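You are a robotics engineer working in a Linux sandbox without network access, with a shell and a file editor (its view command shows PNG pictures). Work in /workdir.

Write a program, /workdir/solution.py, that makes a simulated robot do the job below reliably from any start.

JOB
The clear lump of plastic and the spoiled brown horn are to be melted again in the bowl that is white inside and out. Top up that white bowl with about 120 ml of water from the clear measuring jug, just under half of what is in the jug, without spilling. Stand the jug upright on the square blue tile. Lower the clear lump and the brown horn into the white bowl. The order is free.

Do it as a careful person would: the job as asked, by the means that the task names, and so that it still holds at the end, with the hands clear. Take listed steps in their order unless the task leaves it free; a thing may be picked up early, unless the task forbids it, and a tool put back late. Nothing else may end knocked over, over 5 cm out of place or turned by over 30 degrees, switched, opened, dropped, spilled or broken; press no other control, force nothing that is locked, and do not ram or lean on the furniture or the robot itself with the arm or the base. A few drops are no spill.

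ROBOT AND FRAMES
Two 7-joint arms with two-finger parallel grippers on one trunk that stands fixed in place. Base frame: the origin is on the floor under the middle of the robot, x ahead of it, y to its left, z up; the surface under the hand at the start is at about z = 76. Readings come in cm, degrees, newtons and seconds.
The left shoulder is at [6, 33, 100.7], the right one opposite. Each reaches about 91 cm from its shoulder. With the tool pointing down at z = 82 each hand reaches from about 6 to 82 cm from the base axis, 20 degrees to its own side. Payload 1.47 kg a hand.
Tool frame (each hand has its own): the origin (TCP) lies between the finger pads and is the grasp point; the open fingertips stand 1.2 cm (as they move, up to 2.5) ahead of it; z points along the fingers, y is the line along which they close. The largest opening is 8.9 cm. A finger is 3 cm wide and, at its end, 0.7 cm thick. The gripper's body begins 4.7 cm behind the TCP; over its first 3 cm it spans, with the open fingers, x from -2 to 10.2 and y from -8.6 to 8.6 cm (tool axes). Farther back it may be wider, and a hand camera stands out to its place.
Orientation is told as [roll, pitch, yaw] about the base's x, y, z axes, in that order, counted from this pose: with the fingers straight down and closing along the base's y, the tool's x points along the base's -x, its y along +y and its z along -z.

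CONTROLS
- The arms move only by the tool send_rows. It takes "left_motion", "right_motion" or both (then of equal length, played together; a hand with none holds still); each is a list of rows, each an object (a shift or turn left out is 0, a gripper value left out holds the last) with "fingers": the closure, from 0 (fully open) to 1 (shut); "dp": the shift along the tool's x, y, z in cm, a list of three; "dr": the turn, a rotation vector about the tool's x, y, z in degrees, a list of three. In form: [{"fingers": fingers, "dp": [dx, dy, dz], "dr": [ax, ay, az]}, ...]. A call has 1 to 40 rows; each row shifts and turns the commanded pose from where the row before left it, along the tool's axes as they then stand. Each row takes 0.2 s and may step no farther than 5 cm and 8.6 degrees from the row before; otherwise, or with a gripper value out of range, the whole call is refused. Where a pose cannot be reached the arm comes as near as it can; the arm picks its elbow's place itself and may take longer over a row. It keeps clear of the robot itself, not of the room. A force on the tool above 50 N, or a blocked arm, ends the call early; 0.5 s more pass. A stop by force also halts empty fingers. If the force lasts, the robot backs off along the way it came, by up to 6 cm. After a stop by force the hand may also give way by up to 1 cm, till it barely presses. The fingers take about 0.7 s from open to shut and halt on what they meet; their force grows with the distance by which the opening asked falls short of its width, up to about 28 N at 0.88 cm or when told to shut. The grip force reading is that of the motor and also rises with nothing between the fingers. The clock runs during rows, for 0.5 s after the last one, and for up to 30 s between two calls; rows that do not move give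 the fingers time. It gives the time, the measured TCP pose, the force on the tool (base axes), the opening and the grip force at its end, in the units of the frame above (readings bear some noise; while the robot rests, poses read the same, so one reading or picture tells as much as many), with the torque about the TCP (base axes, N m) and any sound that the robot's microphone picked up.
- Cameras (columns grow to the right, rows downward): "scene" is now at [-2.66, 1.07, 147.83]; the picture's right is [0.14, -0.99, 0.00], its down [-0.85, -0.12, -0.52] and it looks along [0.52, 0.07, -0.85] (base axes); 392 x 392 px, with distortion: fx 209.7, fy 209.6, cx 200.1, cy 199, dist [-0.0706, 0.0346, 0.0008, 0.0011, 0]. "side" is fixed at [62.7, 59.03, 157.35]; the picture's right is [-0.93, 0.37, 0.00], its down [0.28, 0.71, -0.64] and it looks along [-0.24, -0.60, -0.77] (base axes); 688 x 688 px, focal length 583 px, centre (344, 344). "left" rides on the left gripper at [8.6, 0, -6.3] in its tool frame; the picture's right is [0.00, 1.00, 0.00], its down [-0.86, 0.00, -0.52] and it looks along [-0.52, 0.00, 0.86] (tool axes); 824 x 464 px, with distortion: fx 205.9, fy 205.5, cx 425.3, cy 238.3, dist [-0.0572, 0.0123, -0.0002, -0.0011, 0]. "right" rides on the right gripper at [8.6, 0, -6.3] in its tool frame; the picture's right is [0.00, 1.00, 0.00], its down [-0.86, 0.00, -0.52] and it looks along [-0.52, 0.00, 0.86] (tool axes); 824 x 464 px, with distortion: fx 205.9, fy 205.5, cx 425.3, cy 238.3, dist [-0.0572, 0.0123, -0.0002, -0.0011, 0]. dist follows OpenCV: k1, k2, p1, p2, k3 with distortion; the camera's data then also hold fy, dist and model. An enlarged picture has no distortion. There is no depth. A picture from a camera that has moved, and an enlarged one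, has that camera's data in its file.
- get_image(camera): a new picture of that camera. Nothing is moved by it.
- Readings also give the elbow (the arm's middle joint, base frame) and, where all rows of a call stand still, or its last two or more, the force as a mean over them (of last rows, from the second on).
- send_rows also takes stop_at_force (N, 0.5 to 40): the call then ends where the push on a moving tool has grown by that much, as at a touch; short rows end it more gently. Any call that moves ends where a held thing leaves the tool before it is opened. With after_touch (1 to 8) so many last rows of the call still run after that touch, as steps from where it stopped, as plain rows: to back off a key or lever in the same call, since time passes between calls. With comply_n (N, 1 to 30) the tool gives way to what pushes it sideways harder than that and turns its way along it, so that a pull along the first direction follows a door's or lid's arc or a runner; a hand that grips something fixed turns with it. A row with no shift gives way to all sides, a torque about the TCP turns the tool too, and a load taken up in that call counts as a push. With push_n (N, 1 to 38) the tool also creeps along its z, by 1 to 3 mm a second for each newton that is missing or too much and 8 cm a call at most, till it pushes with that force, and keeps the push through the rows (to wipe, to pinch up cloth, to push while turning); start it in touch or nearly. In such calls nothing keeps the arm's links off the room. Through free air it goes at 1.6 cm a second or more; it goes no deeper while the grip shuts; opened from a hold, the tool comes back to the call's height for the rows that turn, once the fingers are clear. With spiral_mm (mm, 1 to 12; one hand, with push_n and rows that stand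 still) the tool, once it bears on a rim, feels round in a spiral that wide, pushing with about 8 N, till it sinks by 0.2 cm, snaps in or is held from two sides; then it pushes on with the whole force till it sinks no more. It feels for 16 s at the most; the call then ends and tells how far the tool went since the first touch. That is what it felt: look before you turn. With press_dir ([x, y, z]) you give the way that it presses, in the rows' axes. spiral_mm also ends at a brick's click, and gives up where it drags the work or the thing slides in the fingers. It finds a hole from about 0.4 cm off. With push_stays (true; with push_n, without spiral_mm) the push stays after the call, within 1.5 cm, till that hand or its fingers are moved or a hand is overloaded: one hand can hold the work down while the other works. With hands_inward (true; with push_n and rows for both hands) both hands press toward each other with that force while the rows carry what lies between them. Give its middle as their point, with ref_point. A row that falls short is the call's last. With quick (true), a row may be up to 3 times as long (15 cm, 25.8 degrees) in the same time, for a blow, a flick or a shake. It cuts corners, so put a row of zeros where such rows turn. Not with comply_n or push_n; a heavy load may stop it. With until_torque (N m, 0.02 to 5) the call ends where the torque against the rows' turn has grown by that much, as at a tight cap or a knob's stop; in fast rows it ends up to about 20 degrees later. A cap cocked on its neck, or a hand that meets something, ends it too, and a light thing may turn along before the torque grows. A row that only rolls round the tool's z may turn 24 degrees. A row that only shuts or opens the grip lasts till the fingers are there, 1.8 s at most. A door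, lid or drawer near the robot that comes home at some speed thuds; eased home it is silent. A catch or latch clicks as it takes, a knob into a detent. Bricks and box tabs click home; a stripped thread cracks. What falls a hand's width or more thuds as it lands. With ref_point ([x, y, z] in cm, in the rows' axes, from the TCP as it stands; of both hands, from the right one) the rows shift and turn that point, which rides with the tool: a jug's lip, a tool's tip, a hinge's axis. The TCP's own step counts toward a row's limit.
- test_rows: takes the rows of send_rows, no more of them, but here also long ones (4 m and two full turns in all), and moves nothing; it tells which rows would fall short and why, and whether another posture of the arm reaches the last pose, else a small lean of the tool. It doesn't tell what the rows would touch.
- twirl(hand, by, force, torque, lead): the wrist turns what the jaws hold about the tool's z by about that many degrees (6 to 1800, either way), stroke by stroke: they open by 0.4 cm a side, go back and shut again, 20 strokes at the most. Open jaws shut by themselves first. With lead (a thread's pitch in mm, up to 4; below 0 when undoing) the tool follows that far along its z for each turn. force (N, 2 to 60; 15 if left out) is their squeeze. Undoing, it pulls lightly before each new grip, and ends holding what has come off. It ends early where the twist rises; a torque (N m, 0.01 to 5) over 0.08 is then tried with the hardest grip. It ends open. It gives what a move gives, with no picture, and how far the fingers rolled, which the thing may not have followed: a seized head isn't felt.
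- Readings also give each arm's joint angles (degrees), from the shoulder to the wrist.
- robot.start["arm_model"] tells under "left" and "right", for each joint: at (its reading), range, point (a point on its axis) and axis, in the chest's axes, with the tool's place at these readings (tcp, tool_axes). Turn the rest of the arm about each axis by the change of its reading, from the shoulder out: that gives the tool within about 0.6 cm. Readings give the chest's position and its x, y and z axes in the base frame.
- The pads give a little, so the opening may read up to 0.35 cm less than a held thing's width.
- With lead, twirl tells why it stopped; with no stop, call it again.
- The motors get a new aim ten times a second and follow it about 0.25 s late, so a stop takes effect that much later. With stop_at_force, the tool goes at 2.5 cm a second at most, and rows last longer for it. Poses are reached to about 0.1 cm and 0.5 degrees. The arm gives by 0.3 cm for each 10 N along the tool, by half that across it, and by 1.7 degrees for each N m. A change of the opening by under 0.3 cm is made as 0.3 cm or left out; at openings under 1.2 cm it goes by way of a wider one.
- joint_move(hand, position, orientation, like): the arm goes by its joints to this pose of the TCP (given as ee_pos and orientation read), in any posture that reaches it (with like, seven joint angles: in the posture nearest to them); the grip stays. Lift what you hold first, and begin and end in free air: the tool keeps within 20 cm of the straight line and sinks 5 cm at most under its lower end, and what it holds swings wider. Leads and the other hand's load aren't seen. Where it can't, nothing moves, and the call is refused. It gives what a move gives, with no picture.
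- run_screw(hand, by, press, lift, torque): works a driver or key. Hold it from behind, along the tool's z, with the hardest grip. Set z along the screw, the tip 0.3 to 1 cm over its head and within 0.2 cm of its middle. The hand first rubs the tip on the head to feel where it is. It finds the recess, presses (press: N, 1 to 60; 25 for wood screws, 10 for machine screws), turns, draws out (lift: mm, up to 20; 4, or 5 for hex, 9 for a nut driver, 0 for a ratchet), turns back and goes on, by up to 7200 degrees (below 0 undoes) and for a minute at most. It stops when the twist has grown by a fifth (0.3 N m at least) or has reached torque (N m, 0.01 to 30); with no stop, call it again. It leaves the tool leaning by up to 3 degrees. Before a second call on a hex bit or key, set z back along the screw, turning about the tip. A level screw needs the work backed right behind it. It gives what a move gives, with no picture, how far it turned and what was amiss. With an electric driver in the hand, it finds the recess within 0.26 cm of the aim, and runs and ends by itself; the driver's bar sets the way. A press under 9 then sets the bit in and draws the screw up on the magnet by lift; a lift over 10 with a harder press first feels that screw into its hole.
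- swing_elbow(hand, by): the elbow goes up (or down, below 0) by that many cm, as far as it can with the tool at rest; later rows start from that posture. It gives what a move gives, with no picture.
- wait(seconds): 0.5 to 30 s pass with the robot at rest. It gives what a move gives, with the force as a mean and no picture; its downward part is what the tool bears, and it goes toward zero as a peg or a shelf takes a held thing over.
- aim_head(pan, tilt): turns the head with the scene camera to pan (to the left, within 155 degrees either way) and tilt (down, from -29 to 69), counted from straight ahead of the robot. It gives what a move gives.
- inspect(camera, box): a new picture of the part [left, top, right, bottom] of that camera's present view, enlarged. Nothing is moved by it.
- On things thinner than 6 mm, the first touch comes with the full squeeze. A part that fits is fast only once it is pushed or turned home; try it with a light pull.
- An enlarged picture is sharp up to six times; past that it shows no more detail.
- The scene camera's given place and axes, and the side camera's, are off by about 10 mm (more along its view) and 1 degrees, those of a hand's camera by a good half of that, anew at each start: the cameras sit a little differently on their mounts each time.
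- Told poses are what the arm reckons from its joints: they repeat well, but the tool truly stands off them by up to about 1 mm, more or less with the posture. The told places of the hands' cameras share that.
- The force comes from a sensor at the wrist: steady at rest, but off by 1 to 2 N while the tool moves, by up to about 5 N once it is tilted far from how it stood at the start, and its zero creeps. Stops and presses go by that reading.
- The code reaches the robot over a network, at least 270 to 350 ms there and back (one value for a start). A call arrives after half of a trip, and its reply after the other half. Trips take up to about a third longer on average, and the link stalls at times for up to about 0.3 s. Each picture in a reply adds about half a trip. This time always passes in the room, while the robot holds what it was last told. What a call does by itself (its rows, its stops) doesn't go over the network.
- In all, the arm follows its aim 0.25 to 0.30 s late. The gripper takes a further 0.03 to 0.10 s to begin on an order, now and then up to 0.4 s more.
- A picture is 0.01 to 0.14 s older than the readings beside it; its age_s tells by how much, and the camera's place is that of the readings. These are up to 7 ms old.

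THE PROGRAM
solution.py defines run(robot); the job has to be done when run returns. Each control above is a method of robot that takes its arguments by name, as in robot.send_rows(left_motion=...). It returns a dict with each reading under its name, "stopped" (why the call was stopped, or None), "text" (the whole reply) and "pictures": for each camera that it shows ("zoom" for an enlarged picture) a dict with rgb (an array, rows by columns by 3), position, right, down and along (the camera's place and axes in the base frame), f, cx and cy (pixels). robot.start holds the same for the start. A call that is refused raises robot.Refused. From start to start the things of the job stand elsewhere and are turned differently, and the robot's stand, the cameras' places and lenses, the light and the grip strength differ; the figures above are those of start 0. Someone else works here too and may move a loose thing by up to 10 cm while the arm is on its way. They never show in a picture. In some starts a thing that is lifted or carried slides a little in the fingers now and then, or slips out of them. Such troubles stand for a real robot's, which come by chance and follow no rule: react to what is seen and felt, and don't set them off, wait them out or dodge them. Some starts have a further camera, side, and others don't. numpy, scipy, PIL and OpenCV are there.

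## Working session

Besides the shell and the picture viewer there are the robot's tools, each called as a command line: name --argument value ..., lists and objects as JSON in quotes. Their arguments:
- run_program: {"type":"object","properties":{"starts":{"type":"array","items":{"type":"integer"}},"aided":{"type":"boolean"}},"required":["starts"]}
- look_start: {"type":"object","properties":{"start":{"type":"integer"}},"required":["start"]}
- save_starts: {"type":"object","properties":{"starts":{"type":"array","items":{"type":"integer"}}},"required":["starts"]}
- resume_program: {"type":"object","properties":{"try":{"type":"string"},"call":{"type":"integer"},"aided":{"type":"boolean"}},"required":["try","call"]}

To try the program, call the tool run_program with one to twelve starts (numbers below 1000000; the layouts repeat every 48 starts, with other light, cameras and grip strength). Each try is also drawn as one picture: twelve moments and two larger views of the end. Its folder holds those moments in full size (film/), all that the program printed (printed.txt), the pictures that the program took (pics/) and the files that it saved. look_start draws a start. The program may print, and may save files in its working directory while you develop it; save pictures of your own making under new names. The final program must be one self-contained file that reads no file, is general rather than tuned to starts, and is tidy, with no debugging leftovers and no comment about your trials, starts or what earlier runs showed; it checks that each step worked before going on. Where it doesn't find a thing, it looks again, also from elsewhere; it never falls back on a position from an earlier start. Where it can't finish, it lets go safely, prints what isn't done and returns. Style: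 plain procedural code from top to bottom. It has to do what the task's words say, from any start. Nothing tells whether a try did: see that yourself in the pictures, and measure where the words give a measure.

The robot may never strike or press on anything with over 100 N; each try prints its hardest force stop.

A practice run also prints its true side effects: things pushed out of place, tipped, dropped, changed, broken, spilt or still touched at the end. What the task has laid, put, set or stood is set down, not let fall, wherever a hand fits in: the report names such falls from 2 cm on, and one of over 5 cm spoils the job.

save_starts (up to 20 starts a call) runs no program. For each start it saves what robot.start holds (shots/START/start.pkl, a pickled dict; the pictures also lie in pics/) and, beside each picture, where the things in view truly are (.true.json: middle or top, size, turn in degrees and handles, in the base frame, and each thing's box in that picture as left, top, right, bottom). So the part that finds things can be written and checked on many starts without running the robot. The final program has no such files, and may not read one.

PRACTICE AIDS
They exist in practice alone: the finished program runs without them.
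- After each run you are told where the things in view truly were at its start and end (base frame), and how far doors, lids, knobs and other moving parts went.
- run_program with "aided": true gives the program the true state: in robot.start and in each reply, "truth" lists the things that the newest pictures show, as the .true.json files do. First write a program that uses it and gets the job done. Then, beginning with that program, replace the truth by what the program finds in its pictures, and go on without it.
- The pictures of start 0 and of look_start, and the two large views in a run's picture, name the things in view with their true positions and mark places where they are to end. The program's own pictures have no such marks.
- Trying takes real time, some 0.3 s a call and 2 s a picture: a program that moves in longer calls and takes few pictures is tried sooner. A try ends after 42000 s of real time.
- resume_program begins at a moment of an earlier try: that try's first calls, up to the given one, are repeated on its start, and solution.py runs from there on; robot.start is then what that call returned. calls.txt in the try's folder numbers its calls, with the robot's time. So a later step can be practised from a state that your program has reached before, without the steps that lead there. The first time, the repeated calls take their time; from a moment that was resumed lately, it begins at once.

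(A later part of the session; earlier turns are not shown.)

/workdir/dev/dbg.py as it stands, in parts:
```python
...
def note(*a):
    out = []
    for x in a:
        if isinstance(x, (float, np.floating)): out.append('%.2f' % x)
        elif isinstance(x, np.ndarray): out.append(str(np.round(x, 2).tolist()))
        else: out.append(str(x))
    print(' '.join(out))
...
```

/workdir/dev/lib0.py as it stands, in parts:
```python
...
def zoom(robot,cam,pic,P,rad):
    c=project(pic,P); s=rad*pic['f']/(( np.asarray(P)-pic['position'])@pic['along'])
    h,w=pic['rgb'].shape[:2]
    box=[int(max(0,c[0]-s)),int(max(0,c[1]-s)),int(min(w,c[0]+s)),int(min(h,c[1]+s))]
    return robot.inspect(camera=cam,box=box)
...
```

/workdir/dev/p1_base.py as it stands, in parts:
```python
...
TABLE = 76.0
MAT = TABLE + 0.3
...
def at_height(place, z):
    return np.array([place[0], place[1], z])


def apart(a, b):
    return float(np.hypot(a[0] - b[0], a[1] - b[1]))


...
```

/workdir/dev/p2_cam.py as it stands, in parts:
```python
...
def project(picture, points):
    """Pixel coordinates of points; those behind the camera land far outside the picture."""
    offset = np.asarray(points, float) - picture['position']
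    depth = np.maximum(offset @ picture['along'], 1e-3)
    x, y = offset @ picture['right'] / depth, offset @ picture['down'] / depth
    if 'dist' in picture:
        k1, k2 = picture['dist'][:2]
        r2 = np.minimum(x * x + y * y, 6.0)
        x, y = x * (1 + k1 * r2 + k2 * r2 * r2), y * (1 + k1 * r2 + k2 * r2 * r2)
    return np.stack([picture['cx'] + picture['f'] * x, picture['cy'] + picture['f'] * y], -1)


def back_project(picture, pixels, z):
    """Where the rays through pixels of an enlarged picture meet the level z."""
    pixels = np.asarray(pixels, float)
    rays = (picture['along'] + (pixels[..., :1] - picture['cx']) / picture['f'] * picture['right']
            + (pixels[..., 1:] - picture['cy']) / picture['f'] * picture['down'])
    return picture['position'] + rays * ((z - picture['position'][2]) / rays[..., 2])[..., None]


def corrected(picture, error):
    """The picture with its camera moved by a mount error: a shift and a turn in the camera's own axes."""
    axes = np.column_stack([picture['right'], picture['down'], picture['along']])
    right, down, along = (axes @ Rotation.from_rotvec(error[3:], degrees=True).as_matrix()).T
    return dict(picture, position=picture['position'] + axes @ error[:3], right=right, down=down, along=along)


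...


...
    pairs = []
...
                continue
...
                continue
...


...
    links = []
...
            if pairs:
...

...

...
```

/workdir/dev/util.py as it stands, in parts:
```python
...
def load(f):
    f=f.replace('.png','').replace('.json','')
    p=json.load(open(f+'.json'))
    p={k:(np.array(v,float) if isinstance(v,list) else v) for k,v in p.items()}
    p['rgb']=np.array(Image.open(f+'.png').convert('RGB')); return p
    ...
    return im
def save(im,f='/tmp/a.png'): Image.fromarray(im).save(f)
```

run_program --starts '[4,9,10,12,15,18,21,27]' --aided true

```text
start 4: the program ran to its end; ended at 278 s after 162 calls; force stops 0; side effects: painted horn on the floor; painted horn was dropped, not set down; picture: runs/010_start4/film.png
truly, at the start (base frame, cm): measuring jug middle [40.9, 45.7, 83.2], turned -127.0 degrees; white bowl middle [59.0, 22.5, 79.3], turned 6.0 degrees; ceramic tile top [40.0, -23.0, 76.7], turned -95.0 degrees; plastic lump middle [41.5, 5.0, 76.5]; painted horn middle [28.3, -18.4, 79.2], turned 89.0 degrees; ceramic tile middle [40.0, -23.0, 76.3], turned -90.0 degrees; green bowl middle [65.7, -2.0, 79.3], turned -90.0 degrees
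truly, at the end (base frame, cm): measuring jug middle [41.1, -22.0, 83.9], turned 31.0 degrees; white bowl middle [59.0, 22.5, 79.3], turned 6.0 degrees; ceramic tile top [40.0, -23.0, 76.7], turned -95.0 degrees; plastic lump middle [59.6, 19.3, 78.1]; painted horn middle [15.3, -6.1, 5.7], turned -154.0 degrees; checked tea towel middle [65.3, 48.3, 77.1], its own corners [[53.9, 56.7, 76.3], [53.7, 55.7, 76.9], [53.1, 55.1, 77.5], [55.0, 57.0, 77.8]], 26% lying open; green bowl middle [65.7, -2.0, 79.3], turned -90.0 degrees; cutting mat middle [74.0, 5.5, 76.1], turned -90.0 degrees; probe thermometer middle [54.0, -57.0, 76.8], turned -90.0 degrees; heat gun switch middle [61.5, -60.0, 82.2], slid to 0.0 (shut 0.0, open 1.0); pellet jar lid middle [87.0, 43.5, 84.2], turned -90.0 degrees
truly, parts that move: thermometer button slides from 0 (shut) to 2 (open) mm: -0 at the start, -0 to -0 on the way, -0 at the end; heat gun switch slides from 0 (shut) to 10 (open) mm: 0 at the start, 0 to 0 on the way, 0 at the end
stopped right stopped in row 5 (right hand): the held thing left the tool; the commanded pose is now the [28.31, -18.34, 88.55] [0.1, 0.1, -0.3]
EMPTY painted horn [28.3, -18.4, 79.2] [25.5, -7.4, 77.1]
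MOVED painted horn [25.5, -7.4, 77.1] [15.3, -6.1, 5.7]
EMPTY painted horn [15.3, -6.1, 5.7] [15.3, -6.1, 5.7]
EMPTY painted horn [15.3, -6.1, 5.7] [15.3, -6.1, 5.7]
staged at 78.49
lean 0.00 winding -140.09
j lifted : [1.52, 5.18, 5.68] 1 0.61
pour offset 120.00
j tipped : [1.5, 5.21, 5.68] 50 0.61
j poured : [1.4, 5.24, 5.72] 70 0.61
POUR 70.00 70.00 loads 3.84 2.88 2.71 2.65 2.78
j over tile : [1.41, 5.04, 5.72] 1 0.61
jug down -0.06
lump up : [0.08, 0.35, 1.44] None 0.61
lump over bowl : [0.06, 0.43, 1.43] None 0.45
lump lean 0 touch 79.97
EMPTY painted horn [15.3, -6.1, 5.7] [15.3, -6.1, 5.7]
EMPTY painted horn [15.3, -6.1, 5.7] [15.3, -6.1, 5.7]
EMPTY painted horn [15.3, -6.1, 5.7] [15.3, -6.1, 5.7]
horn lean 0 touch 79.90
end 277.10 114

start 9: the program ran to its end; ended at 189 s after 107 calls; force stops 0; side effects: none; picture: runs/010_start9/film.png
truly, at the start (base frame, cm): measuring jug middle [27.2, 33.8, 83.2], turned -29.0 degrees; white bowl middle [59.0, 15.9, 79.3], turned 27.0 degrees; ceramic tile top [35.0, -28.0, 76.7], turned -95.0 degrees; plastic lump middle [36.5, 0.0, 76.5]; painted horn middle [22.2, -16.1, 79.2], turned 166.0 degrees; checked tea towel middle [60.3, 43.3, 77.1], its own corners [[48.9, 51.7, 76.3], [48.7, 50.7, 76.9], [48.1, 50.1, 77.5], [50.0, 52.0, 77.8]], 26% lying open; ceramic tile middle [35.0, -28.0, 76.3], turned -90.0 degrees; green bowl middle [60.7, -7.0, 79.3], turned -90.0 degrees
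truly, at the end (base frame, cm): measuring jug middle [36.3, -27.3, 83.9], turned 25.0 degrees; white bowl middle [59.0, 15.9, 79.3], turned 27.0 degrees; ceramic tile top [35.0, -28.0, 76.7], turned -95.0 degrees; plastic lump middle [58.6, 16.0, 78.4]; painted horn middle [58.3, 11.6, 80.2], turned -149.0 degrees; green bowl middle [60.7, -7.0, 79.3], turned -90.0 degrees; cutting mat middle [69.0, 0.5, 76.1], turned -90.0 degrees; checked tea towel middle [60.3, 43.3, 77.1], its own corners [[48.9, 51.7, 76.3], [48.7, 50.7, 76.9], [48.1, 50.1, 77.5], [50.0, 52.0, 77.8]], 26% lying open; thermometer button middle [49.0, -53.4, 77.6], slid to -0.0 (shut 0.0, open 0.2); probe thermometer middle [49.0, -62.0, 76.8], turned -90.0 degrees; pellet jar lid middle [82.0, 38.5, 84.2], turned -90.0 degrees; heat gun switch middle [56.5, -65.0, 82.2], slid to 0.0 (shut 0.0, open 1.0); plastic roller middle [86.7, 16.9, 77.6], turned -99.0 degrees; pellet jar middle [82.0, 38.5, 80.2], turned -90.0 degrees; heat gun middle [56.5, -66.2, 78.9], turned 90.0 degrees
truly, parts that move: thermometer button slides from 0 (shut) to 2 (open) mm: -0 at the start, -0 to -0 on the way, -0 at the end; heat gun switch slides from 0 (shut) to 10 (open) mm: 0 at the start, 0 to 0 on the way, 0 at the end
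lean 0.00 winding -47.46
j lifted : [1.47, 5.19, 5.69] 1 0.59
pour offset 120.00
j tipped : [1.48, 5.17, 5.73] 50 0.59
j poured : [1.4, 5.14, 5.62] 70 0.59
POUR 70.00 69.70 loads 4.51 3.77 3.58 3.47 3.10
j over tile : [1.41, 5.14, 6.03] 1 0.59
jug down 0.19
lump up : [-0.0, 0.39, 1.3] None 0.59
lump over bowl : [-0.1, 0.42, 1.28] None 0.39
lump lean 0 touch 79.91
EMPTY painted horn [22.2, -16.1, 79.2] [23.1, -25.2, 79.2]
horn up : [0.0, 0.02, 0.48] 3 3.05
horn over bowl : [-0.06, -0.07, 0.82] 4 2.88
horn lean 0 touch 82.36
end 188.20 45

start 10: the program ran to its end; ended at 218 s after 118 calls; force stops 0; side effects: none; picture: runs/010_start10/film.png
truly, at the start (base frame, cm): measuring jug middle [27.9, 23.8, 83.2], turned 120.0 degrees; white bowl middle [70.9, 18.2, 79.3], turned -148.0 degrees; ceramic tile top [35.0, -23.0, 76.7], turned -95.0 degrees; plastic lump middle [36.5, 5.0, 76.5]; painted horn middle [42.3, -9.9, 79.2], turned 117.0 degrees; ceramic tile middle [35.0, -23.0, 76.3], turned -90.0 degrees; green bowl middle [60.7, -2.0, 79.3], turned -90.0 degrees
truly, at the end (base frame, cm): measuring jug middle [35.4, -21.5, 83.9], turned 67.0 degrees; white bowl middle [70.9, 18.2, 79.3], turned -148.0 degrees; ceramic tile top [35.0, -23.0, 76.7], turned -95.0 degrees; plastic lump middle [70.3, 19.6, 78.2]; painted horn middle [71.9, 15.4, 80.2], turned -167.0 degrees; cutting mat middle [69.0, 5.5, 76.1], turned -90.0 degrees; green bowl middle [60.7, -2.0, 79.3], turned -90.0 degrees; plastic roller middle [86.7, 21.9, 77.6], turned -99.0 degrees; pellet jar lid middle [82.0, 43.5, 84.2], turned -90.0 degrees; checked tea towel middle [60.3, 48.3, 77.1], its own corners [[48.9, 56.7, 76.3], [48.7, 55.7, 76.9],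 [48.1, 55.1, 77.5], [50.0, 57.0, 77.8]], 26% lying open; pellet jar middle [82.0, 43.5, 80.2], turned -90.0 degrees; heat gun switch middle [56.5, -60.0, 82.2], slid to 0.0 (shut 0.0, open 1.0); probe thermometer middle [49.0, -57.0, 76.8], turned -90.0 degrees; black paint pot lid middle [98.5, 15.0, 80.3], turned -90.0 degrees; gold paint pot lid middle [99.3, 22.5, 80.3], turned -90.0 degrees; brown paint pot lid middle [98.5, 30.0, 80.3], turned -90.0 degrees
truly, parts that move: thermometer button slides from 0 (shut) to 2 (open) mm: -0 at the start, -0 to -0 on the way, -0 at the end; heat gun switch slides from 0 (shut) to 10 (open) mm: 0 at the start, 0 to 0 on the way, 0 at the end
horn up : [0.02, 0.1, 0.36] 0 3.04
staged at 79.55
lean 0.00 winding 160.49
j lifted : [1.52, 5.09, 5.72] 1 0.61
pour offset 90.00
j tipped : [1.39, 5.15, 5.64] 50 0.61
j poured : [1.34, 5.17, 5.61] 72 0.61
POUR 72.00 72.00 loads 3.77 2.54 2.42 2.35 2.46
j over tile : [1.41, 5.04, 5.7] 1 0.61
jug down -0.06
lump up : [0.1, 0.34, 1.27] None 0.55
lump over bowl : [0.06, 0.49, 1.32] None 0.51
lump lean 0 touch 79.77
horn up : [0.0, 0.28, 0.32] 1 3.12
horn over bowl : [0.1, 0.18, 0.24] 1 3.12
horn lean 0 touch 81.17
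end 216.90 39

start 12: the program ran to its end; ended at 212 s after 116 calls; force stops 0; side effects: none; picture: runs/010_start12/film.png
truly, at the start (base frame, cm): measuring jug middle [35.0, 25.8, 83.2], turned 85.0 degrees; white bowl middle [70.2, 16.8, 79.3], turned 113.0 degrees; ceramic tile top [35.0, -23.0, 76.7], turned -95.0 degrees; plastic lump middle [36.5, 5.0, 76.5]; painted horn middle [47.2, -28.1, 79.2], turned 76.0 degrees; ceramic tile middle [35.0, -23.0, 76.3], turned -90.0 degrees; green bowl middle [60.7, -2.0, 79.3], turned -90.0 degrees
truly, at the end (base frame, cm): measuring jug middle [35.6, -21.6, 83.9], turned 62.0 degrees; white bowl middle [70.3, 16.8, 79.3], turned 113.0 degrees; ceramic tile top [35.0, -23.0, 76.7], turned -95.0 degrees; plastic lump middle [71.0, 20.7, 78.5]; painted horn middle [30.9, -4.4, 77.2], turned -36.0 degrees; cutting mat middle [69.0, 5.5, 76.1], turned -90.0 degrees; green bowl middle [60.7, -2.0, 79.3], turned -90.0 degrees; plastic roller middle [86.7, 21.9, 77.6], turned -99.0 degrees; pellet jar lid middle [82.0, 43.5, 84.2], turned -90.0 degrees; checked tea towel middle [60.3, 48.3, 77.1], its own corners [[48.9, 56.7, 76.3], [48.7, 55.7, 76.9], [48.1, 55.1, 77.5], [50.0, 57.0, 77.8]], 26% lying open; pellet jar middle [82.0, 43.5, 80.2], turned -90.0 degrees; heat gun switch middle [56.5, -60.0, 82.2], slid to 0.0 (shut 0.0, open 1.0); probe thermometer middle [49.0, -57.0, 76.8], turned -90.0 degrees; black paint pot lid middle [98.5, 15.0, 80.3], turned -90.0 degrees; wooden modelling stick middle [85.0, -7.5, 76.7], turned -66.0 degrees; gold paint pot lid middle [99.3, 22.5, 80.3], turned -90.0 degrees
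truly, parts that move: thermometer button slides from 0 (shut) to 2 (open) mm: -0 at the start, -0 to -0 on the way, -0 at the end; heat gun switch slides from 0 (shut) to 10 (open) mm: 0 at the start, 0 to 0 on the way, 0 at the end; kettle switch turns from 0 (shut) to 14 (open) degrees: 0 at the start, 0 to 0 on the way, 0 at the end
horn up : [-0.0, 0.01, 0.28] 0 3.13
staged at 79.45
lean 0.00 winding 105.46
j lifted : [1.44, 5.23, 6.32] 1 0.60
pour offset 90.00
j tipped : [1.08, 5.38, 6.4] 44 0.60
j poured : [1.13, 5.29, 6.37] 62 0.60
POUR 68.00 68.10 loads 4.30 4.31 4.23 4.22 4.25
j over tile : [1.54, 5.24, 7.04] 2 0.55
jug down 1.19
lump up : [0.0, 0.39, 1.32] None 0.64
lump over bowl : [-0.06, 0.44, 1.24] None 0.39
lump lean 0 touch 79.90
horn up : [0.04, 0.22, 0.2] 2 3.08
stopped left stopped in row 6 (left hand): the held thing left the tool; the commanded pose is now the  [42.81, 3.7, 88.58] [-0.5, -0.1, -0.6]
horn lean 0 touch 79.25
end 211.10 103

start 15: the program ran to its end; ended at 207 s after 116 calls; force stops 0; side effects: none; picture: runs/010_start15/film.png
truly, at the start (base frame, cm): measuring jug middle [40.4, 23.9, 83.2], turned -28.0 degrees; white bowl middle [73.1, 7.8, 79.3], turned -45.0 degrees; ceramic tile top [45.0, -33.0, 76.7], turned -95.0 degrees; plastic lump middle [46.5, -5.0, 76.5]; painted horn middle [44.4, -19.0, 79.2], turned -94.0 degrees; ceramic tile middle [45.0, -33.0, 76.3], turned -90.0 degrees
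truly, at the end (base frame, cm): measuring jug middle [45.0, -32.3, 83.9], turned 76.0 degrees; white bowl middle [73.1, 7.8, 79.3], turned -45.0 degrees; ceramic tile top [45.0, -33.0, 76.7], turned -95.0 degrees; plastic lump middle [73.9, 10.9, 78.5]; painted horn middle [72.8, 6.4, 80.0], turned -32.0 degrees; cutting mat middle [79.0, -4.5, 76.1], turned -90.0 degrees; green bowl middle [70.7, -12.0, 79.3], turned -90.0 degrees; checked tea towel middle [70.3, 38.3, 77.1], its own corners [[58.9, 46.7, 76.3], [58.7, 45.7, 76.9], [58.1, 45.1, 77.5], [60.0, 47.0, 77.8]], 26% lying open; pellet jar lid middle [92.0, 33.5, 84.2], turned -90.0 degrees; plastic roller middle [96.7, 11.9, 77.6], turned -99.0 degrees; pellet jar middle [92.0, 33.5, 80.2], turned -90.0 degrees; thermometer button middle [59.0, -58.4, 77.6], slid to -0.0 (shut 0.0, open 0.2)
truly, parts that move: thermometer button slides from 0 (shut) to 2 (open) mm: -0 at the start, -0 to -0 on the way, -0 at the end; kitchen scale tare button slides from 0 (shut) to 2 (open) mm: -0 at the start, -0 to -0 on the way, -0 at the end; heat gun switch slides from 0 (shut) to 10 (open) mm: 0 at the start, 0 to 0 on the way, 0 at the end
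horn up : [-0.07, 0.07, 0.29] 0 3.11
staged at 79.92
lean 25.00 winding -19.87
j lifted : [3.56, 5.3, 4.92] 0 0.73
pour offset 80.00
j tipped : [3.53, 5.25, 5.5] 48 0.66
j poured : [3.6, 5.28, 5.46] 67 0.66
POUR 70.00 69.88 loads 4.41 3.87 3.69 3.58 3.51
j over tile : [3.56, 5.28, 5.51] 3 0.66
jug down 0.56
lump up : [0.02, 0.44, 1.38] None 0.59
lump over bowl : [-0.01, 0.39, 1.49] None 0.53
lump lean 10 touch 79.93
SHORT left [-0.35, 0.6, 0.75] 0.21 [175.6, -63.0, -92.3, 99.6, -63.7, 83.8, 37.7]
SHORT left [-0.16, 0.52, 5.74] 0.11 [175.6, -68.9, -89.3, 99.5, -69.0, 87.1, 39.2]
horn up : [0.5, 0.05, 0.16] 6 3.15
horn over bowl : [0.53, -0.18, 0.05] 11 3.15
horn lean 10 touch 80.43
end 206.80 0

start 18: the program ran to its end; ended at 181 s after 97 calls; force stops 0; side effects: none; picture: runs/010_start18/film.png
truly, at the start (base frame, cm): measuring jug middle [42.3, 26.6, 83.2], turned -176.0 degrees; white bowl middle [77.3, 13.1, 79.3], turned -14.0 degrees; ceramic tile top [40.0, -33.0, 76.7], turned -95.0 degrees; plastic lump middle [41.5, -5.0, 76.5]; painted horn middle [29.3, -7.2, 79.2], turned 163.0 degrees; ceramic tile middle [40.0, -33.0, 76.3], turned -90.0 degrees; checked tea towel middle [65.3, 38.3, 77.1], its own corners [[53.9, 46.7, 76.3], [53.7, 45.7, 76.9], [53.1, 45.1, 77.5], [55.0, 47.0, 77.8]], 26% lying open; green bowl middle [65.7, -12.0, 79.3], turned -90.0 degrees
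truly, at the end (base frame, cm): measuring jug middle [40.5, -31.8, 83.9], turned 65.0 degrees; white bowl middle [77.3, 13.1, 79.3], turned -14.0 degrees; ceramic tile top [40.0, -33.0, 76.7], turned -95.0 degrees; plastic lump middle [78.6, 17.0, 78.5]; painted horn middle [76.9, 11.7, 80.0], turned -149.0 degrees; pellet jar lid middle [87.0, 33.5, 84.2], turned -90.0 degrees; cutting mat middle [74.0, -4.5, 76.1], turned -90.0 degrees; checked tea towel middle [65.3, 38.3, 77.1], its own corners [[53.9, 46.7, 76.3], [53.7, 45.7, 76.9], [53.1, 45.1, 77.5], [55.0, 47.0, 77.8]], 26% lying open; plastic roller middle [91.7, 11.9, 77.6], turned -99.0 degrees; pellet jar middle [87.0, 33.5, 80.2], turned -90.0 degrees; green bowl middle [65.7, -12.0, 79.3], turned -90.0 degrees; weighing cup middle [83.5, 44.0, 78.5], turned -90.0 degrees; brown paint pot lid middle [103.5, 20.0, 80.3], turned -90.0 degrees; gold paint pot lid middle [104.3, 12.5, 80.3], turned -90.0 degrees; black paint pot lid middle [103.5, 5.0, 80.3], turned -90.0 degrees; brown paint pot middle [103.5, 20.0, 78.3], turned -90.0 degrees
truly, parts that move: thermometer button slides from 0 (shut) to 2 (open) mm: -0 at the start, -0 to -0 on the way, -0 at the end; heat gun switch slides from 0 (shut) to 10 (open) mm: 0 at the start, 0 to 0 on the way, 0 at the end; dial turns from 0 (shut) to 355 (open) degrees: 0 at the start, 0 to 0 on the way, 0 at the end; kitchen scale tare button slides from 0 (shut) to 2 (open) mm: -0 at the start, -0 to -0 on the way, -0 at the end
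lean 15.00 winding -153.12
j lifted : [2.67, 5.24, 5.28] 0 0.63
pour offset 50.00
j tipped : [2.73, 5.27, 5.26] 50 0.63
j poured : [2.7, 5.34, 5.23] 69 0.63
POUR 70.00 69.68 loads 3.56 2.63 2.47 2.38 2.60
j over tile : [2.74, 5.26, 5.21] 0 0.63
jug down -0.11
lump up : [-0.07, 0.42, 1.41] None 0.59
lump over bowl : [-0.04, 0.47, 1.31] None 0.53
lump lean 15 touch 79.93
horn up : [0.05, 0.21, 0.4] 1 3.08
horn over bowl : [0.0, 0.15, 0.43] 15 3.08
horn lean 15 touch 80.70
end 180.80 0

start 21: the program ran to its end; ended at 218 s after 117 calls; force stops 1, the hardest at 66 N; side effects: none; picture: runs/010_start21/film.png
truly, at the start (base frame, cm): measuring jug middle [26.0, 4.6, 83.2], turned 87.0 degrees; white bowl middle [67.3, 18.6, 79.3], turned 105.0 degrees; ceramic tile top [35.0, -28.0, 76.7], turned -95.0 degrees; plastic lump middle [36.5, 0.0, 76.5]; painted horn middle [29.0, -16.2, 79.2], turned 34.0 degrees; ceramic tile middle [35.0, -28.0, 76.3], turned -90.0 degrees; green bowl middle [60.7, -7.0, 79.3], turned -90.0 degrees
truly, at the end (base frame, cm): measuring jug middle [36.4, -27.4, 83.9], turned 22.0 degrees; white bowl middle [67.3, 18.6, 79.3], turned 105.0 degrees; ceramic tile top [35.0, -28.0, 76.7], turned -95.0 degrees; plastic lump middle [66.0, 21.8, 78.2]; painted horn middle [67.5, 17.2, 78.4], turned -97.0 degrees; checked tea towel middle [60.3, 43.3, 77.1], its own corners [[48.9, 51.7, 76.3], [48.7, 50.7, 76.9], [48.1, 50.1, 77.5], [50.0, 52.0, 77.8]], 26% lying open; cutting mat middle [69.0, 0.5, 76.1], turned -90.0 degrees; pellet jar lid middle [82.0, 38.5, 84.2], turned -90.0 degrees; green bowl middle [60.7, -7.0, 79.3], turned -90.0 degrees; pellet jar middle [82.0, 38.5, 80.2], turned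 -90.0 degrees; plastic roller middle [86.7, 16.9, 77.6], turned -99.0 degrees; thermometer button middle [49.0, -53.4, 77.6], slid to -0.0 (shut 0.0, open 0.2); probe thermometer middle [49.0, -62.0, 76.8], turned -90.0 degrees; heat gun switch middle [56.5, -65.0, 82.2], slid to 0.0 (shut 0.0, open 1.0); weighing cup middle [78.5, 49.0, 78.5], turned -90.0 degrees; heat gun middle [56.5, -66.2, 78.9], turned 90.0 degrees
truly, parts that move: thermometer button slides from 0 (shut) to 2 (open) mm: -0 at the start, -0 to -0 on the way, -0 at the end; heat gun switch slides from 0 (shut) to 10 (open) mm: 0 at the start, 0 to 0 on the way, 0 at the end; kitchen scale tare button slides from 0 (shut) to 2 (open) mm: -0 at the start, -0 to -0 on the way, -0 at the end
horn up : [-0.03, -0.17, 0.14] 4 3.12
stopped right stopped in row 4 (right hand): the force on the tool passed its limit at 66 N (the reading [28.21, -7.09, 85.51] [-0.8, -1.4, 2.2]
staged at 85.50
lean 0.00 winding 154.60
j lifted : [1.52, 5.13, 5.76] 1 0.60
pour offset 100.00
j tipped : [1.52, 5.17, 5.81] 50 0.60
j poured : [1.41, 5.19, 5.76] 66 0.60
POUR 66.00 65.80 loads 4.14 3.78 3.63 3.58 3.45
j over tile : [1.47, 5.17, 6.8] 1 0.55
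jug down 0.94
lump up : [0.21, 0.27, 1.36] None 0.65
lump over bowl : [0.04, 0.32, 1.3] None 0.48
lump lean 0 touch 79.96
horn up : [0.55, 0.03, 2.4] 107 2.59
horn over bowl : [0.48, 0.09, 2.33] 106 2.59
horn lean 0 touch 80.53
end 217.50 97

start 27: the program ran to its end; ended at 193 s after 112 calls; force stops 1, the hardest at 56 N; side effects: none; picture: runs/010_start27/film.png
truly, at the start (base frame, cm): measuring jug middle [37.9, 11.6, 83.2], turned -180.0 degrees; white bowl middle [78.3, 15.1, 79.3], turned 129.0 degrees; ceramic tile top [45.0, -28.0, 76.7], turned -95.0 degrees; plastic lump middle [46.5, 0.0, 76.5]; painted horn middle [46.2, -9.6, 79.2], turned 46.0 degrees; ceramic tile middle [45.0, -28.0, 76.3], turned -90.0 degrees; green bowl middle [70.7, -7.0, 79.3], turned -90.0 degrees
truly, at the end (base frame, cm): measuring jug middle [54.8, -13.9, 83.5], turned 9.0 degrees; white bowl middle [78.3, 15.1, 79.3], turned 129.0 degrees; ceramic tile top [45.0, -28.0, 76.7], turned -95.0 degrees; plastic lump middle [78.5, 16.8, 78.0]; painted horn middle [76.3, 12.1, 80.3], turned 30.0 degrees; cutting mat middle [79.0, 0.5, 76.1], turned -90.0 degrees; green bowl middle [70.7, -7.0, 79.3], turned -90.0 degrees; checked tea towel middle [70.3, 43.3, 77.1], its own corners [[58.9, 51.7, 76.3], [58.7, 50.7, 76.9], [58.1, 50.1, 77.5], [60.0, 52.0, 77.8]], 26% lying open; pellet jar lid middle [92.0, 38.5, 84.2], turned -90.0 degrees; plastic roller middle [96.7, 16.9, 77.6], turned -99.0 degrees; pellet jar middle [92.0, 38.5, 80.2], turned -90.0 degrees; weighing cup middle [88.5, 49.0, 78.5], turned -90.0 degrees
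truly, parts that move: thermometer button slides from 0 (shut) to 2 (open) mm: -0 at the start, -0 to -0 on the way, -0 at the end; kitchen scale tare button slides from 0 (shut) to 2 (open) mm: -0 at the start, -0 to -0 on the way, -0 at the end; heat gun switch slides from 0 (shut) to 10 (open) mm: 0 at the start, 0 to 0 on the way, 0 at the end
lean 0.00 winding -139.55
j lifted : [1.6, 5.18, 5.68] 1 0.59
pour offset 40.00
j tipped : [1.46, 5.18, 5.71] 49 0.59
j poured : [1.46, 5.21, 5.73] 70 0.59
POUR 70.00 70.00 loads 4.02 3.10 2.92 2.81 2.91
test left hand would fall short: row 1, 2 (row 1: joint 1 at its end (1 is at the shoulder); short by 15.9 cm and 2.0 degrees; another posture of the arm reaches the last pose)
test left hand would fall short: row 1, 2 (row 1: joint 1 at its end (1 is at the shoulder); short by 15.6 cm and 1.0 degrees; another posture of the arm reaches the last pose)
test left hand would fall short: row 1, 2 (row 1: joint 1 at its end (1 is at the shoulder); short by 16.5 cm and 4.0 degrees; another posture of the arm reaches the last pose)
test left hand would fall short: row 1, 2 (row 1: joint 1 at its end (1 is at the shoulder); short by 15.6 cm and 4.0 degrees; another posture of the arm reaches the last pose)
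test left hand would fall short: row 1, 2 (row 1: joint 1 at its end (1 is at the shoulder); short by 17.4 cm and 8.0 degrees; another posture of the arm reaches the last pose)
test left hand would fall short: row 1, 2 (row 1: joint 1 at its end (1 is at the shoulder); short by 15.9 cm and 7.0 degrees; another posture of the arm reaches the last pose)
SHORT left [7.71, 13.98, 0.17] 7.21 [175.3, -62.4, -90.8, 74.4, -62.3, 93.0, 80.9]
j over tile : [1.45, 5.21, 5.69] 1 0.59
SHORT left [7.57, 13.94, 5.96] 7.21 [175.3, -62.3, -90.9, 74.7, -62.3, 92.8, 81.1]
jug down -0.46
lump up : [-0.07, 0.41, 1.33] None 0.57
lump over bowl : [-0.05, 0.42, 1.38] None 0.51
lump lean 15 touch 79.97
stopped left stopped in row 4 (left hand): the force on the tool passed its limit at 56 N (the readings [46.66, -10.12, 85.67] [-0.9, 1.1, 2.3]
horn up : [-4.21, -4.07, 9.18] 0 0.00
EMPTY painted horn [46.2, -9.6, 79.2] [47.2, -4.6, 79.2]
horn up : [-0.07, 0.01, 0.54] 0 2.97
horn over bowl : [-0.11, 0.01, 0.58] 15 2.97
horn lean 15 touch 81.33
end 192.60 45
```

```bash
cd /workdir
cat > dev/data.py <<'E'
import sys,json,glob,os,pickle
import numpy as np, cv2
from PIL import Image
def loadpic(f):
    f=f.replace('.png','').replace('.json','')
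    p=json.load(open(f+'.json'))
    p={k:(np.array(v,float) if isinstance(v,list) else v) for k,v in p.items()}
    p['rgb']=np.array(Image.open(f+'.png').convert('RGB')); p['file']=f; return p
def entries(run):
    log=json.load(open(run+'/log.json'))
    Z=sorted(glob.glob(run+'/pics/*zoom.png'),key=lambda f:int(os.path.basename(f).split('_')[0]))
    N=sorted([f for f in glob.glob(run+'/pics/*.png') if 'zoom' not in f and '/000_' not in f],key=lambda f:int(os.path.basename(f).split('_')[0]))
    for e in log:
        e['file']=(N if e['tag'].startswith('N:') else Z).pop(0); e['run']=run
    return log
def runs(*pre):
    return [r for p in pre for r in sorted(glob.glob(f'/workdir/runs/{p}*'))]
def save(im,f='/tmp/a.png'): Image.fromarray(np.clip(im,0,255).astype(np.uint8)).save(f)
def sheet(ims,cols,f='/tmp/a.png',w=None):
    ims=[np.dstack([i]*3) if i.ndim==2 else i for i in ims]
    if w: ims=[cv2.resize(np.clip(i,0,255).astype(np.uint8),(w,int(i.shape[0]*w/i.shape[1])),interpolation=cv2.INTER_AREA) for i in ims]
    H=max(i.shape[0] for i in ims); W=max(i.shape[1] for i in ims)
    M=np.zeros((H*((len(ims)+cols-1)//cols),W*cols,3))
    for k,i in enumerate(ims): M[k//cols*H:k//cols*H+i.shape[0],k%cols*W:k%cols*W+i.shape[1]]=i
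    save(M,f)
def source(*parts):
    g={}
    exec(compile(''.join(open(f'/workdir/dev/{p}.py').read() for p in parts),'src','exec'),g); return g
E
cat >> dev/p2_cam.py <<'E'
def plan_view(picture, middle, half, z, scale):
    """The picture redrawn as a map of the level z, scale pixels to the cm, with x along the rows."""
    half = np.broadcast_to(half, 2)
    xs, ys = (middle[i] + np.arange(-round(half[i] * scale), round(half[i] * scale) + 1) / scale for i in (0, 1))
    points = np.stack([*np.meshgrid(xs, ys, indexing='ij'), np.full((len(xs), len(ys)), z)], -1)
    pixels = (project(picture, points) - 0.5).astype(np.float32)
    shrink = picture['f'] / np.linalg.norm(at_height(middle, z) - picture['position']) / scale
    smooth = cv2.GaussianBlur(picture['rgb'], (0, 0), max(0.4 * shrink, 0.5))
    rgb = cv2.remap(smooth, pixels[..., 0], pixels[..., 1], cv2.INTER_LINEAR, borderMode=cv2.BORDER_REPLICATE)
    seen = ((pixels > 1) & (pixels < np.array(smooth.shape[1::-1]) - 2)).all(-1)
    return {'rgb': rgb, 'seen': seen, 'points': points, 'scale': scale}


def place_in(view, row, column):
    return view['points'][0, 0] + np.array([row, column, 0.0]) / view['scale']


def matched_spots(first, second):
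    """Pairs of places on the table's level at which two pictures show the same detail."""
    views = [plan_view(picture, (52.0, 0.0), (36.0, 56.0), TABLE, 8) for picture in (first, second)]
    greys = [cv2.cvtColor(view['rgb'], cv2.COLOR_RGB2GRAY).astype(np.float32) for view in views]
    greys = [cv2.GaussianBlur(grey, (0, 0), 1.0) / (cv2.GaussianBlur(grey, (0, 0), 14.0) + 10.0) for grey in greys]
    patch, leeway = 22, 20
    both = ndimage.minimum_filter(views[0]['seen'] & views[1]['seen'], 2 * patch + 1, mode='constant')
    pairs = []
    for row in range(patch + leeway, both.shape[0] - patch - leeway, 20):
        for column in range(patch + leeway, both.shape[1] - patch - leeway, 20):
            if not both[row, column]:
                continue
            near, far = (np.s_[row - r:row + r + 1, column - r:column + r + 1] for r in (patch, patch + leeway))
            fit = cv2.matchTemplate(greys[1][far], greys[0][near], cv2.TM_CCOEFF_NORMED)
            i, j = np.unravel_index(fit.argmax(), fit.shape)
            rivals = fit.copy()
            rivals[max(i - 4, 0):i + 5, max(j - 4, 0):j + 5] = 0.0
            if fit[i, j] < 0.75 or rivals.max() > fit[i, j] - 0.03 or not 0 < min(i, j) <= max(i, j) < 2 * leeway:
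                continue
            di, dj = (0.5 * (a - c) / (a - 2 * b + c) for a, b, c in (fit[i - 1:i + 2, j], fit[i, j - 1:j + 2]))
            red, green, _ = np.median(views[0]['rgb'][near], (0, 1))
            pairs.append((place_in(views[0], row, column), place_in(views[1], row + i + di - leeway, column + j + dj - leeway),
                          MAT if green > 1.3 * red else TABLE))
    return pairs


def mount_errors(shots):
    """How the hands' cameras sit off their mounts, from (hand, picture) pairs that must agree on the table."""
    links = []
    for index, (hand, picture) in enumerate(shots):
        for other_hand, other in shots[:index]:
            pairs = matched_spots(picture, other) if apart(picture['position'], other['position']) > 1.0 else []
            if pairs:
                here, there, level = (np.array(part) for part in zip(*pairs))
                links.append(((hand, picture, project(picture, here)), (other_hand, other, project(other, there)), level))

    def misfit(errors):
        mounts = dict(zip(('left', 'right'), errors.reshape(2, 6)))
        gaps = [np.subtract(*(back_project(corrected(picture, mounts[hand]), pixels, level)[:, :2]
                              for hand, picture, pixels in (one, two))).ravel() for one, two, level in links]
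        return np.concatenate(gaps + [0.08 * errors])

    errors = np.zeros(12)
    for tolerance in (0.5, 0.15, 0.06):
        errors = least_squares(misfit, errors, loss='cauchy', f_scale=tolerance).x
    note('mount', errors, len(misfit(errors)) // 2, np.median(np.abs(misfit(errors))))
    return dict(zip(('left', 'right'), errors.reshape(2, 6)))


E
cat > dev/t_cal.py <<'E'
from data import *
import time
g=source('p1_base','dbg','p2_cam'); globals().update(g)
out={}
for run in runs('009','010'):
    E=entries(run); t=time.time()
    shots=[(e['hand'],loadpic(e['file'])) for e in E if e['tag']=='survey']
    out[run]=mount_errors(shots)
    out[run]={k:v.tolist() for k,v in out[run].items()}
print(time.time()-t)
json.dump(out,open('/workdir/dev/mounts.json','w'))
E=entries(runs('010')[0])
sheet([plan_view(loadpic(e['file']),(52,0),(36,56),76,4)['rgb'][::-1,::-1] for e in E if e['tag']=='survey'],3)
E
cd dev && python3 t_cal.py
```

```text
mount [0.37, 0.26, 0.09, 0.19, -0.41, 0.24, 0.25, -0.15, 0.23, 0.01, -0.35, 0.19] 535 0.02
mount [-0.95, -0.26, -1.31, -0.02, 0.12, -0.24, 0.01, 0.09, -0.14, 0.04, -0.11, 0.05] 615 0.03
mount [0.08, 1.45, 0.12, 0.19, -0.39, 0.14, 0.21, 0.2, -0.22, 0.97, 0.13, 0.04] 528 0.03
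mount [0.3, -0.31, -0.44, 0.42, -0.32, -0.74, -0.14, -0.36, -0.02, 0.63, 0.58, -0.26] 546 0.02
mount [0.08, 0.69, 0.69, 0.52, -0.02, 0.13, -0.13, -0.23, -0.34, -0.42, -0.09, 0.7] 464 0.03
mount [-0.68, 0.47, -0.39, 0.05, -0.1, 0.38, 0.43, 0.03, -0.39, 0.53, -0.44, 0.01] 632 0.03
mount [0.01, 0.1, -0.75, 0.62, 0.09, -0.32, 0.06, -0.04, 0.5, 0.14, -0.01, -0.4] 479 0.03
mount [-0.59, -0.18, -0.21, -0.29, 0.62, -0.57, 0.34, -0.01, -1.22, 0.23, 0.1, 0.1] 540 0.03
mount [-0.13, 0.37, 0.03, -0.1, -0.33, -0.01, -0.12, -0.01, 0.29, 0.26, -0.25, 0.11] 509 0.03
mount [0.37, -0.52, -1.0, 0.14, 0.12, -0.03, -0.17, 0.31, -0.37, 0.08, -0.1, 0.45] 419 0.04
2.1600992679595947
```

View /tmp/a.png

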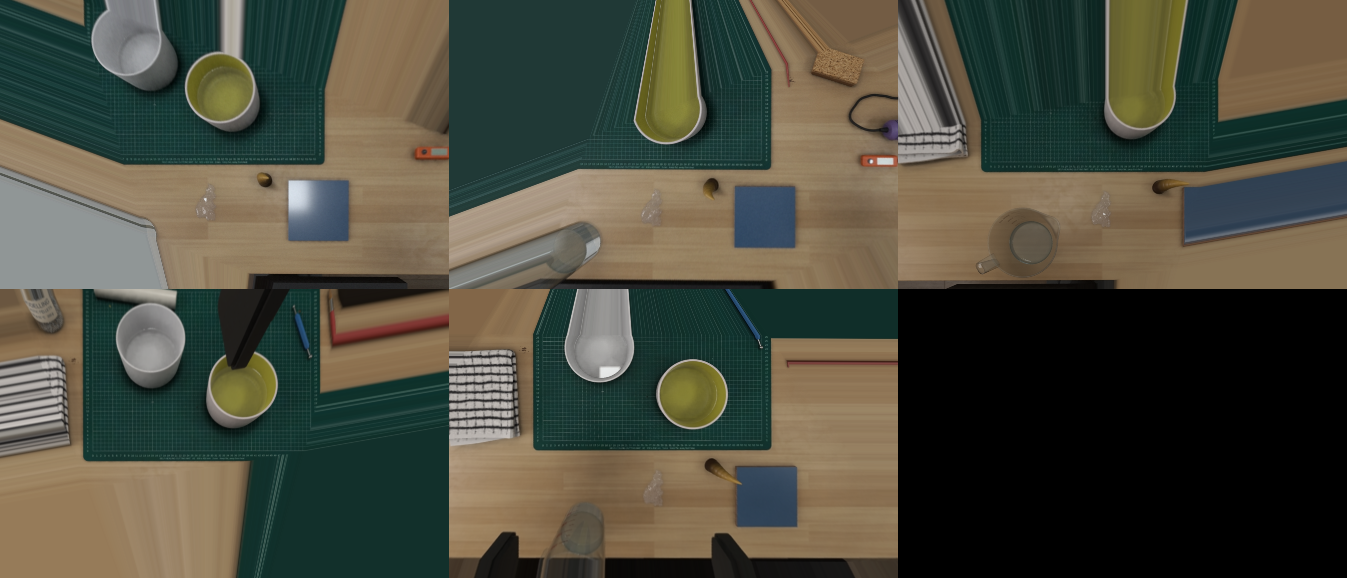

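```bash
cd /workdir
python3 - <<'E'
s=open('/workdir/dev/p2_cam.py').read()
s=s.replace("patch, leeway = 22, 20","patch, leeway = 22, 32")
s=s.replace("(52.0, 0.0), (36.0, 56.0), TABLE, 8)","(52.0, 0.0), (38.0, 58.0), TABLE, 8)")
open('/workdir/dev/p2_cam.py','w').write(s)
E
cd dev && python3 t_cal.py && cat >> data.py <<'E'
def setup(*parts):
    g=source('p1_base','dbg','p2_cam',*parts)
    M=json.load(open('/workdir/dev/mounts.json')) 
    def pic(e):
        m=M[e['run']][e['hand']] if e['run'] in M else e['mount']
        return g['corrected'](loadpic(e['file']),np.array(m))
    def T(e,name):
        t=e['truth'].get(name)
        if t is None: return None
        c=np.array(t['centre'],float)
        if name=='measuring jug': return g['at_height'](c-1.55*g['toward'](t['yaw']),c[2]-7.25),t['yaw']
        return c
    g['pic']=pic; g['T']=T
    return g
E
cat > t_j.py <<'E'
from data import *
globals().update(setup())
ims=[]
for run in runs('010_start10','010_start9'):
    for e in entries(run):
        if e['tag']=='jug':
            J,yaw=T(e,'measuring jug')
            ims.append(plan_view(pic(e),J,8.5,J[2]+(3.9 if J[2]<76.3 else 2.3),15)['rgb'])
sheet(ims,6)
E
python3 t_j.py
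```

```text
mount [0.37, 0.27, 0.09, 0.2, -0.41, 0.24, 0.26, -0.18, 0.22, -0.01, -0.36, 0.19] 534 0.03
mount [-0.92, -0.28, -1.28, -0.03, 0.09, -0.24, 0.0, 0.11, -0.14, 0.07, -0.11, 0.05] 574 0.03
mount [0.05, 1.4, 0.1, 0.11, -0.36, 0.15, 0.21, 0.23, -0.21, 1.01, 0.13, 0.04] 597 0.03
mount [0.3, -0.3, -0.44, 0.43, -0.32, -0.74, -0.14, -0.34, -0.01, 0.64, 0.58, -0.26] 539 0.03
mount [0.08, 0.65, 0.7, 0.48, -0.02, 0.14, -0.12, -0.18, -0.36, -0.36, -0.1, 0.69] 440 0.04
mount [-0.64, 0.45, -0.34, 0.04, -0.14, 0.37, 0.45, 0.02, -0.41, 0.53, -0.46, 0.01] 598 0.03
mount [-0.02, 0.03, -0.76, 0.53, 0.12, -0.31, 0.06, -0.05, 0.49, 0.13, -0.01, -0.4] 522 0.05
mount [-0.59, -0.2, -0.21, -0.31, 0.62, -0.56, 0.35, 0.01, -1.22, 0.24, 0.09, 0.1] 527 0.03
mount [-0.11, 0.41, 0.04, -0.04, -0.35, -0.02, -0.12, -0.03, 0.28, 0.23, -0.26, 0.13] 545 0.03
mount [0.35, -0.53, -1.02, 0.13, 0.17, -0.04, -0.16, 0.27, -0.39, 0.02, -0.11, 0.45] 487 0.05
1.4671630859375
```

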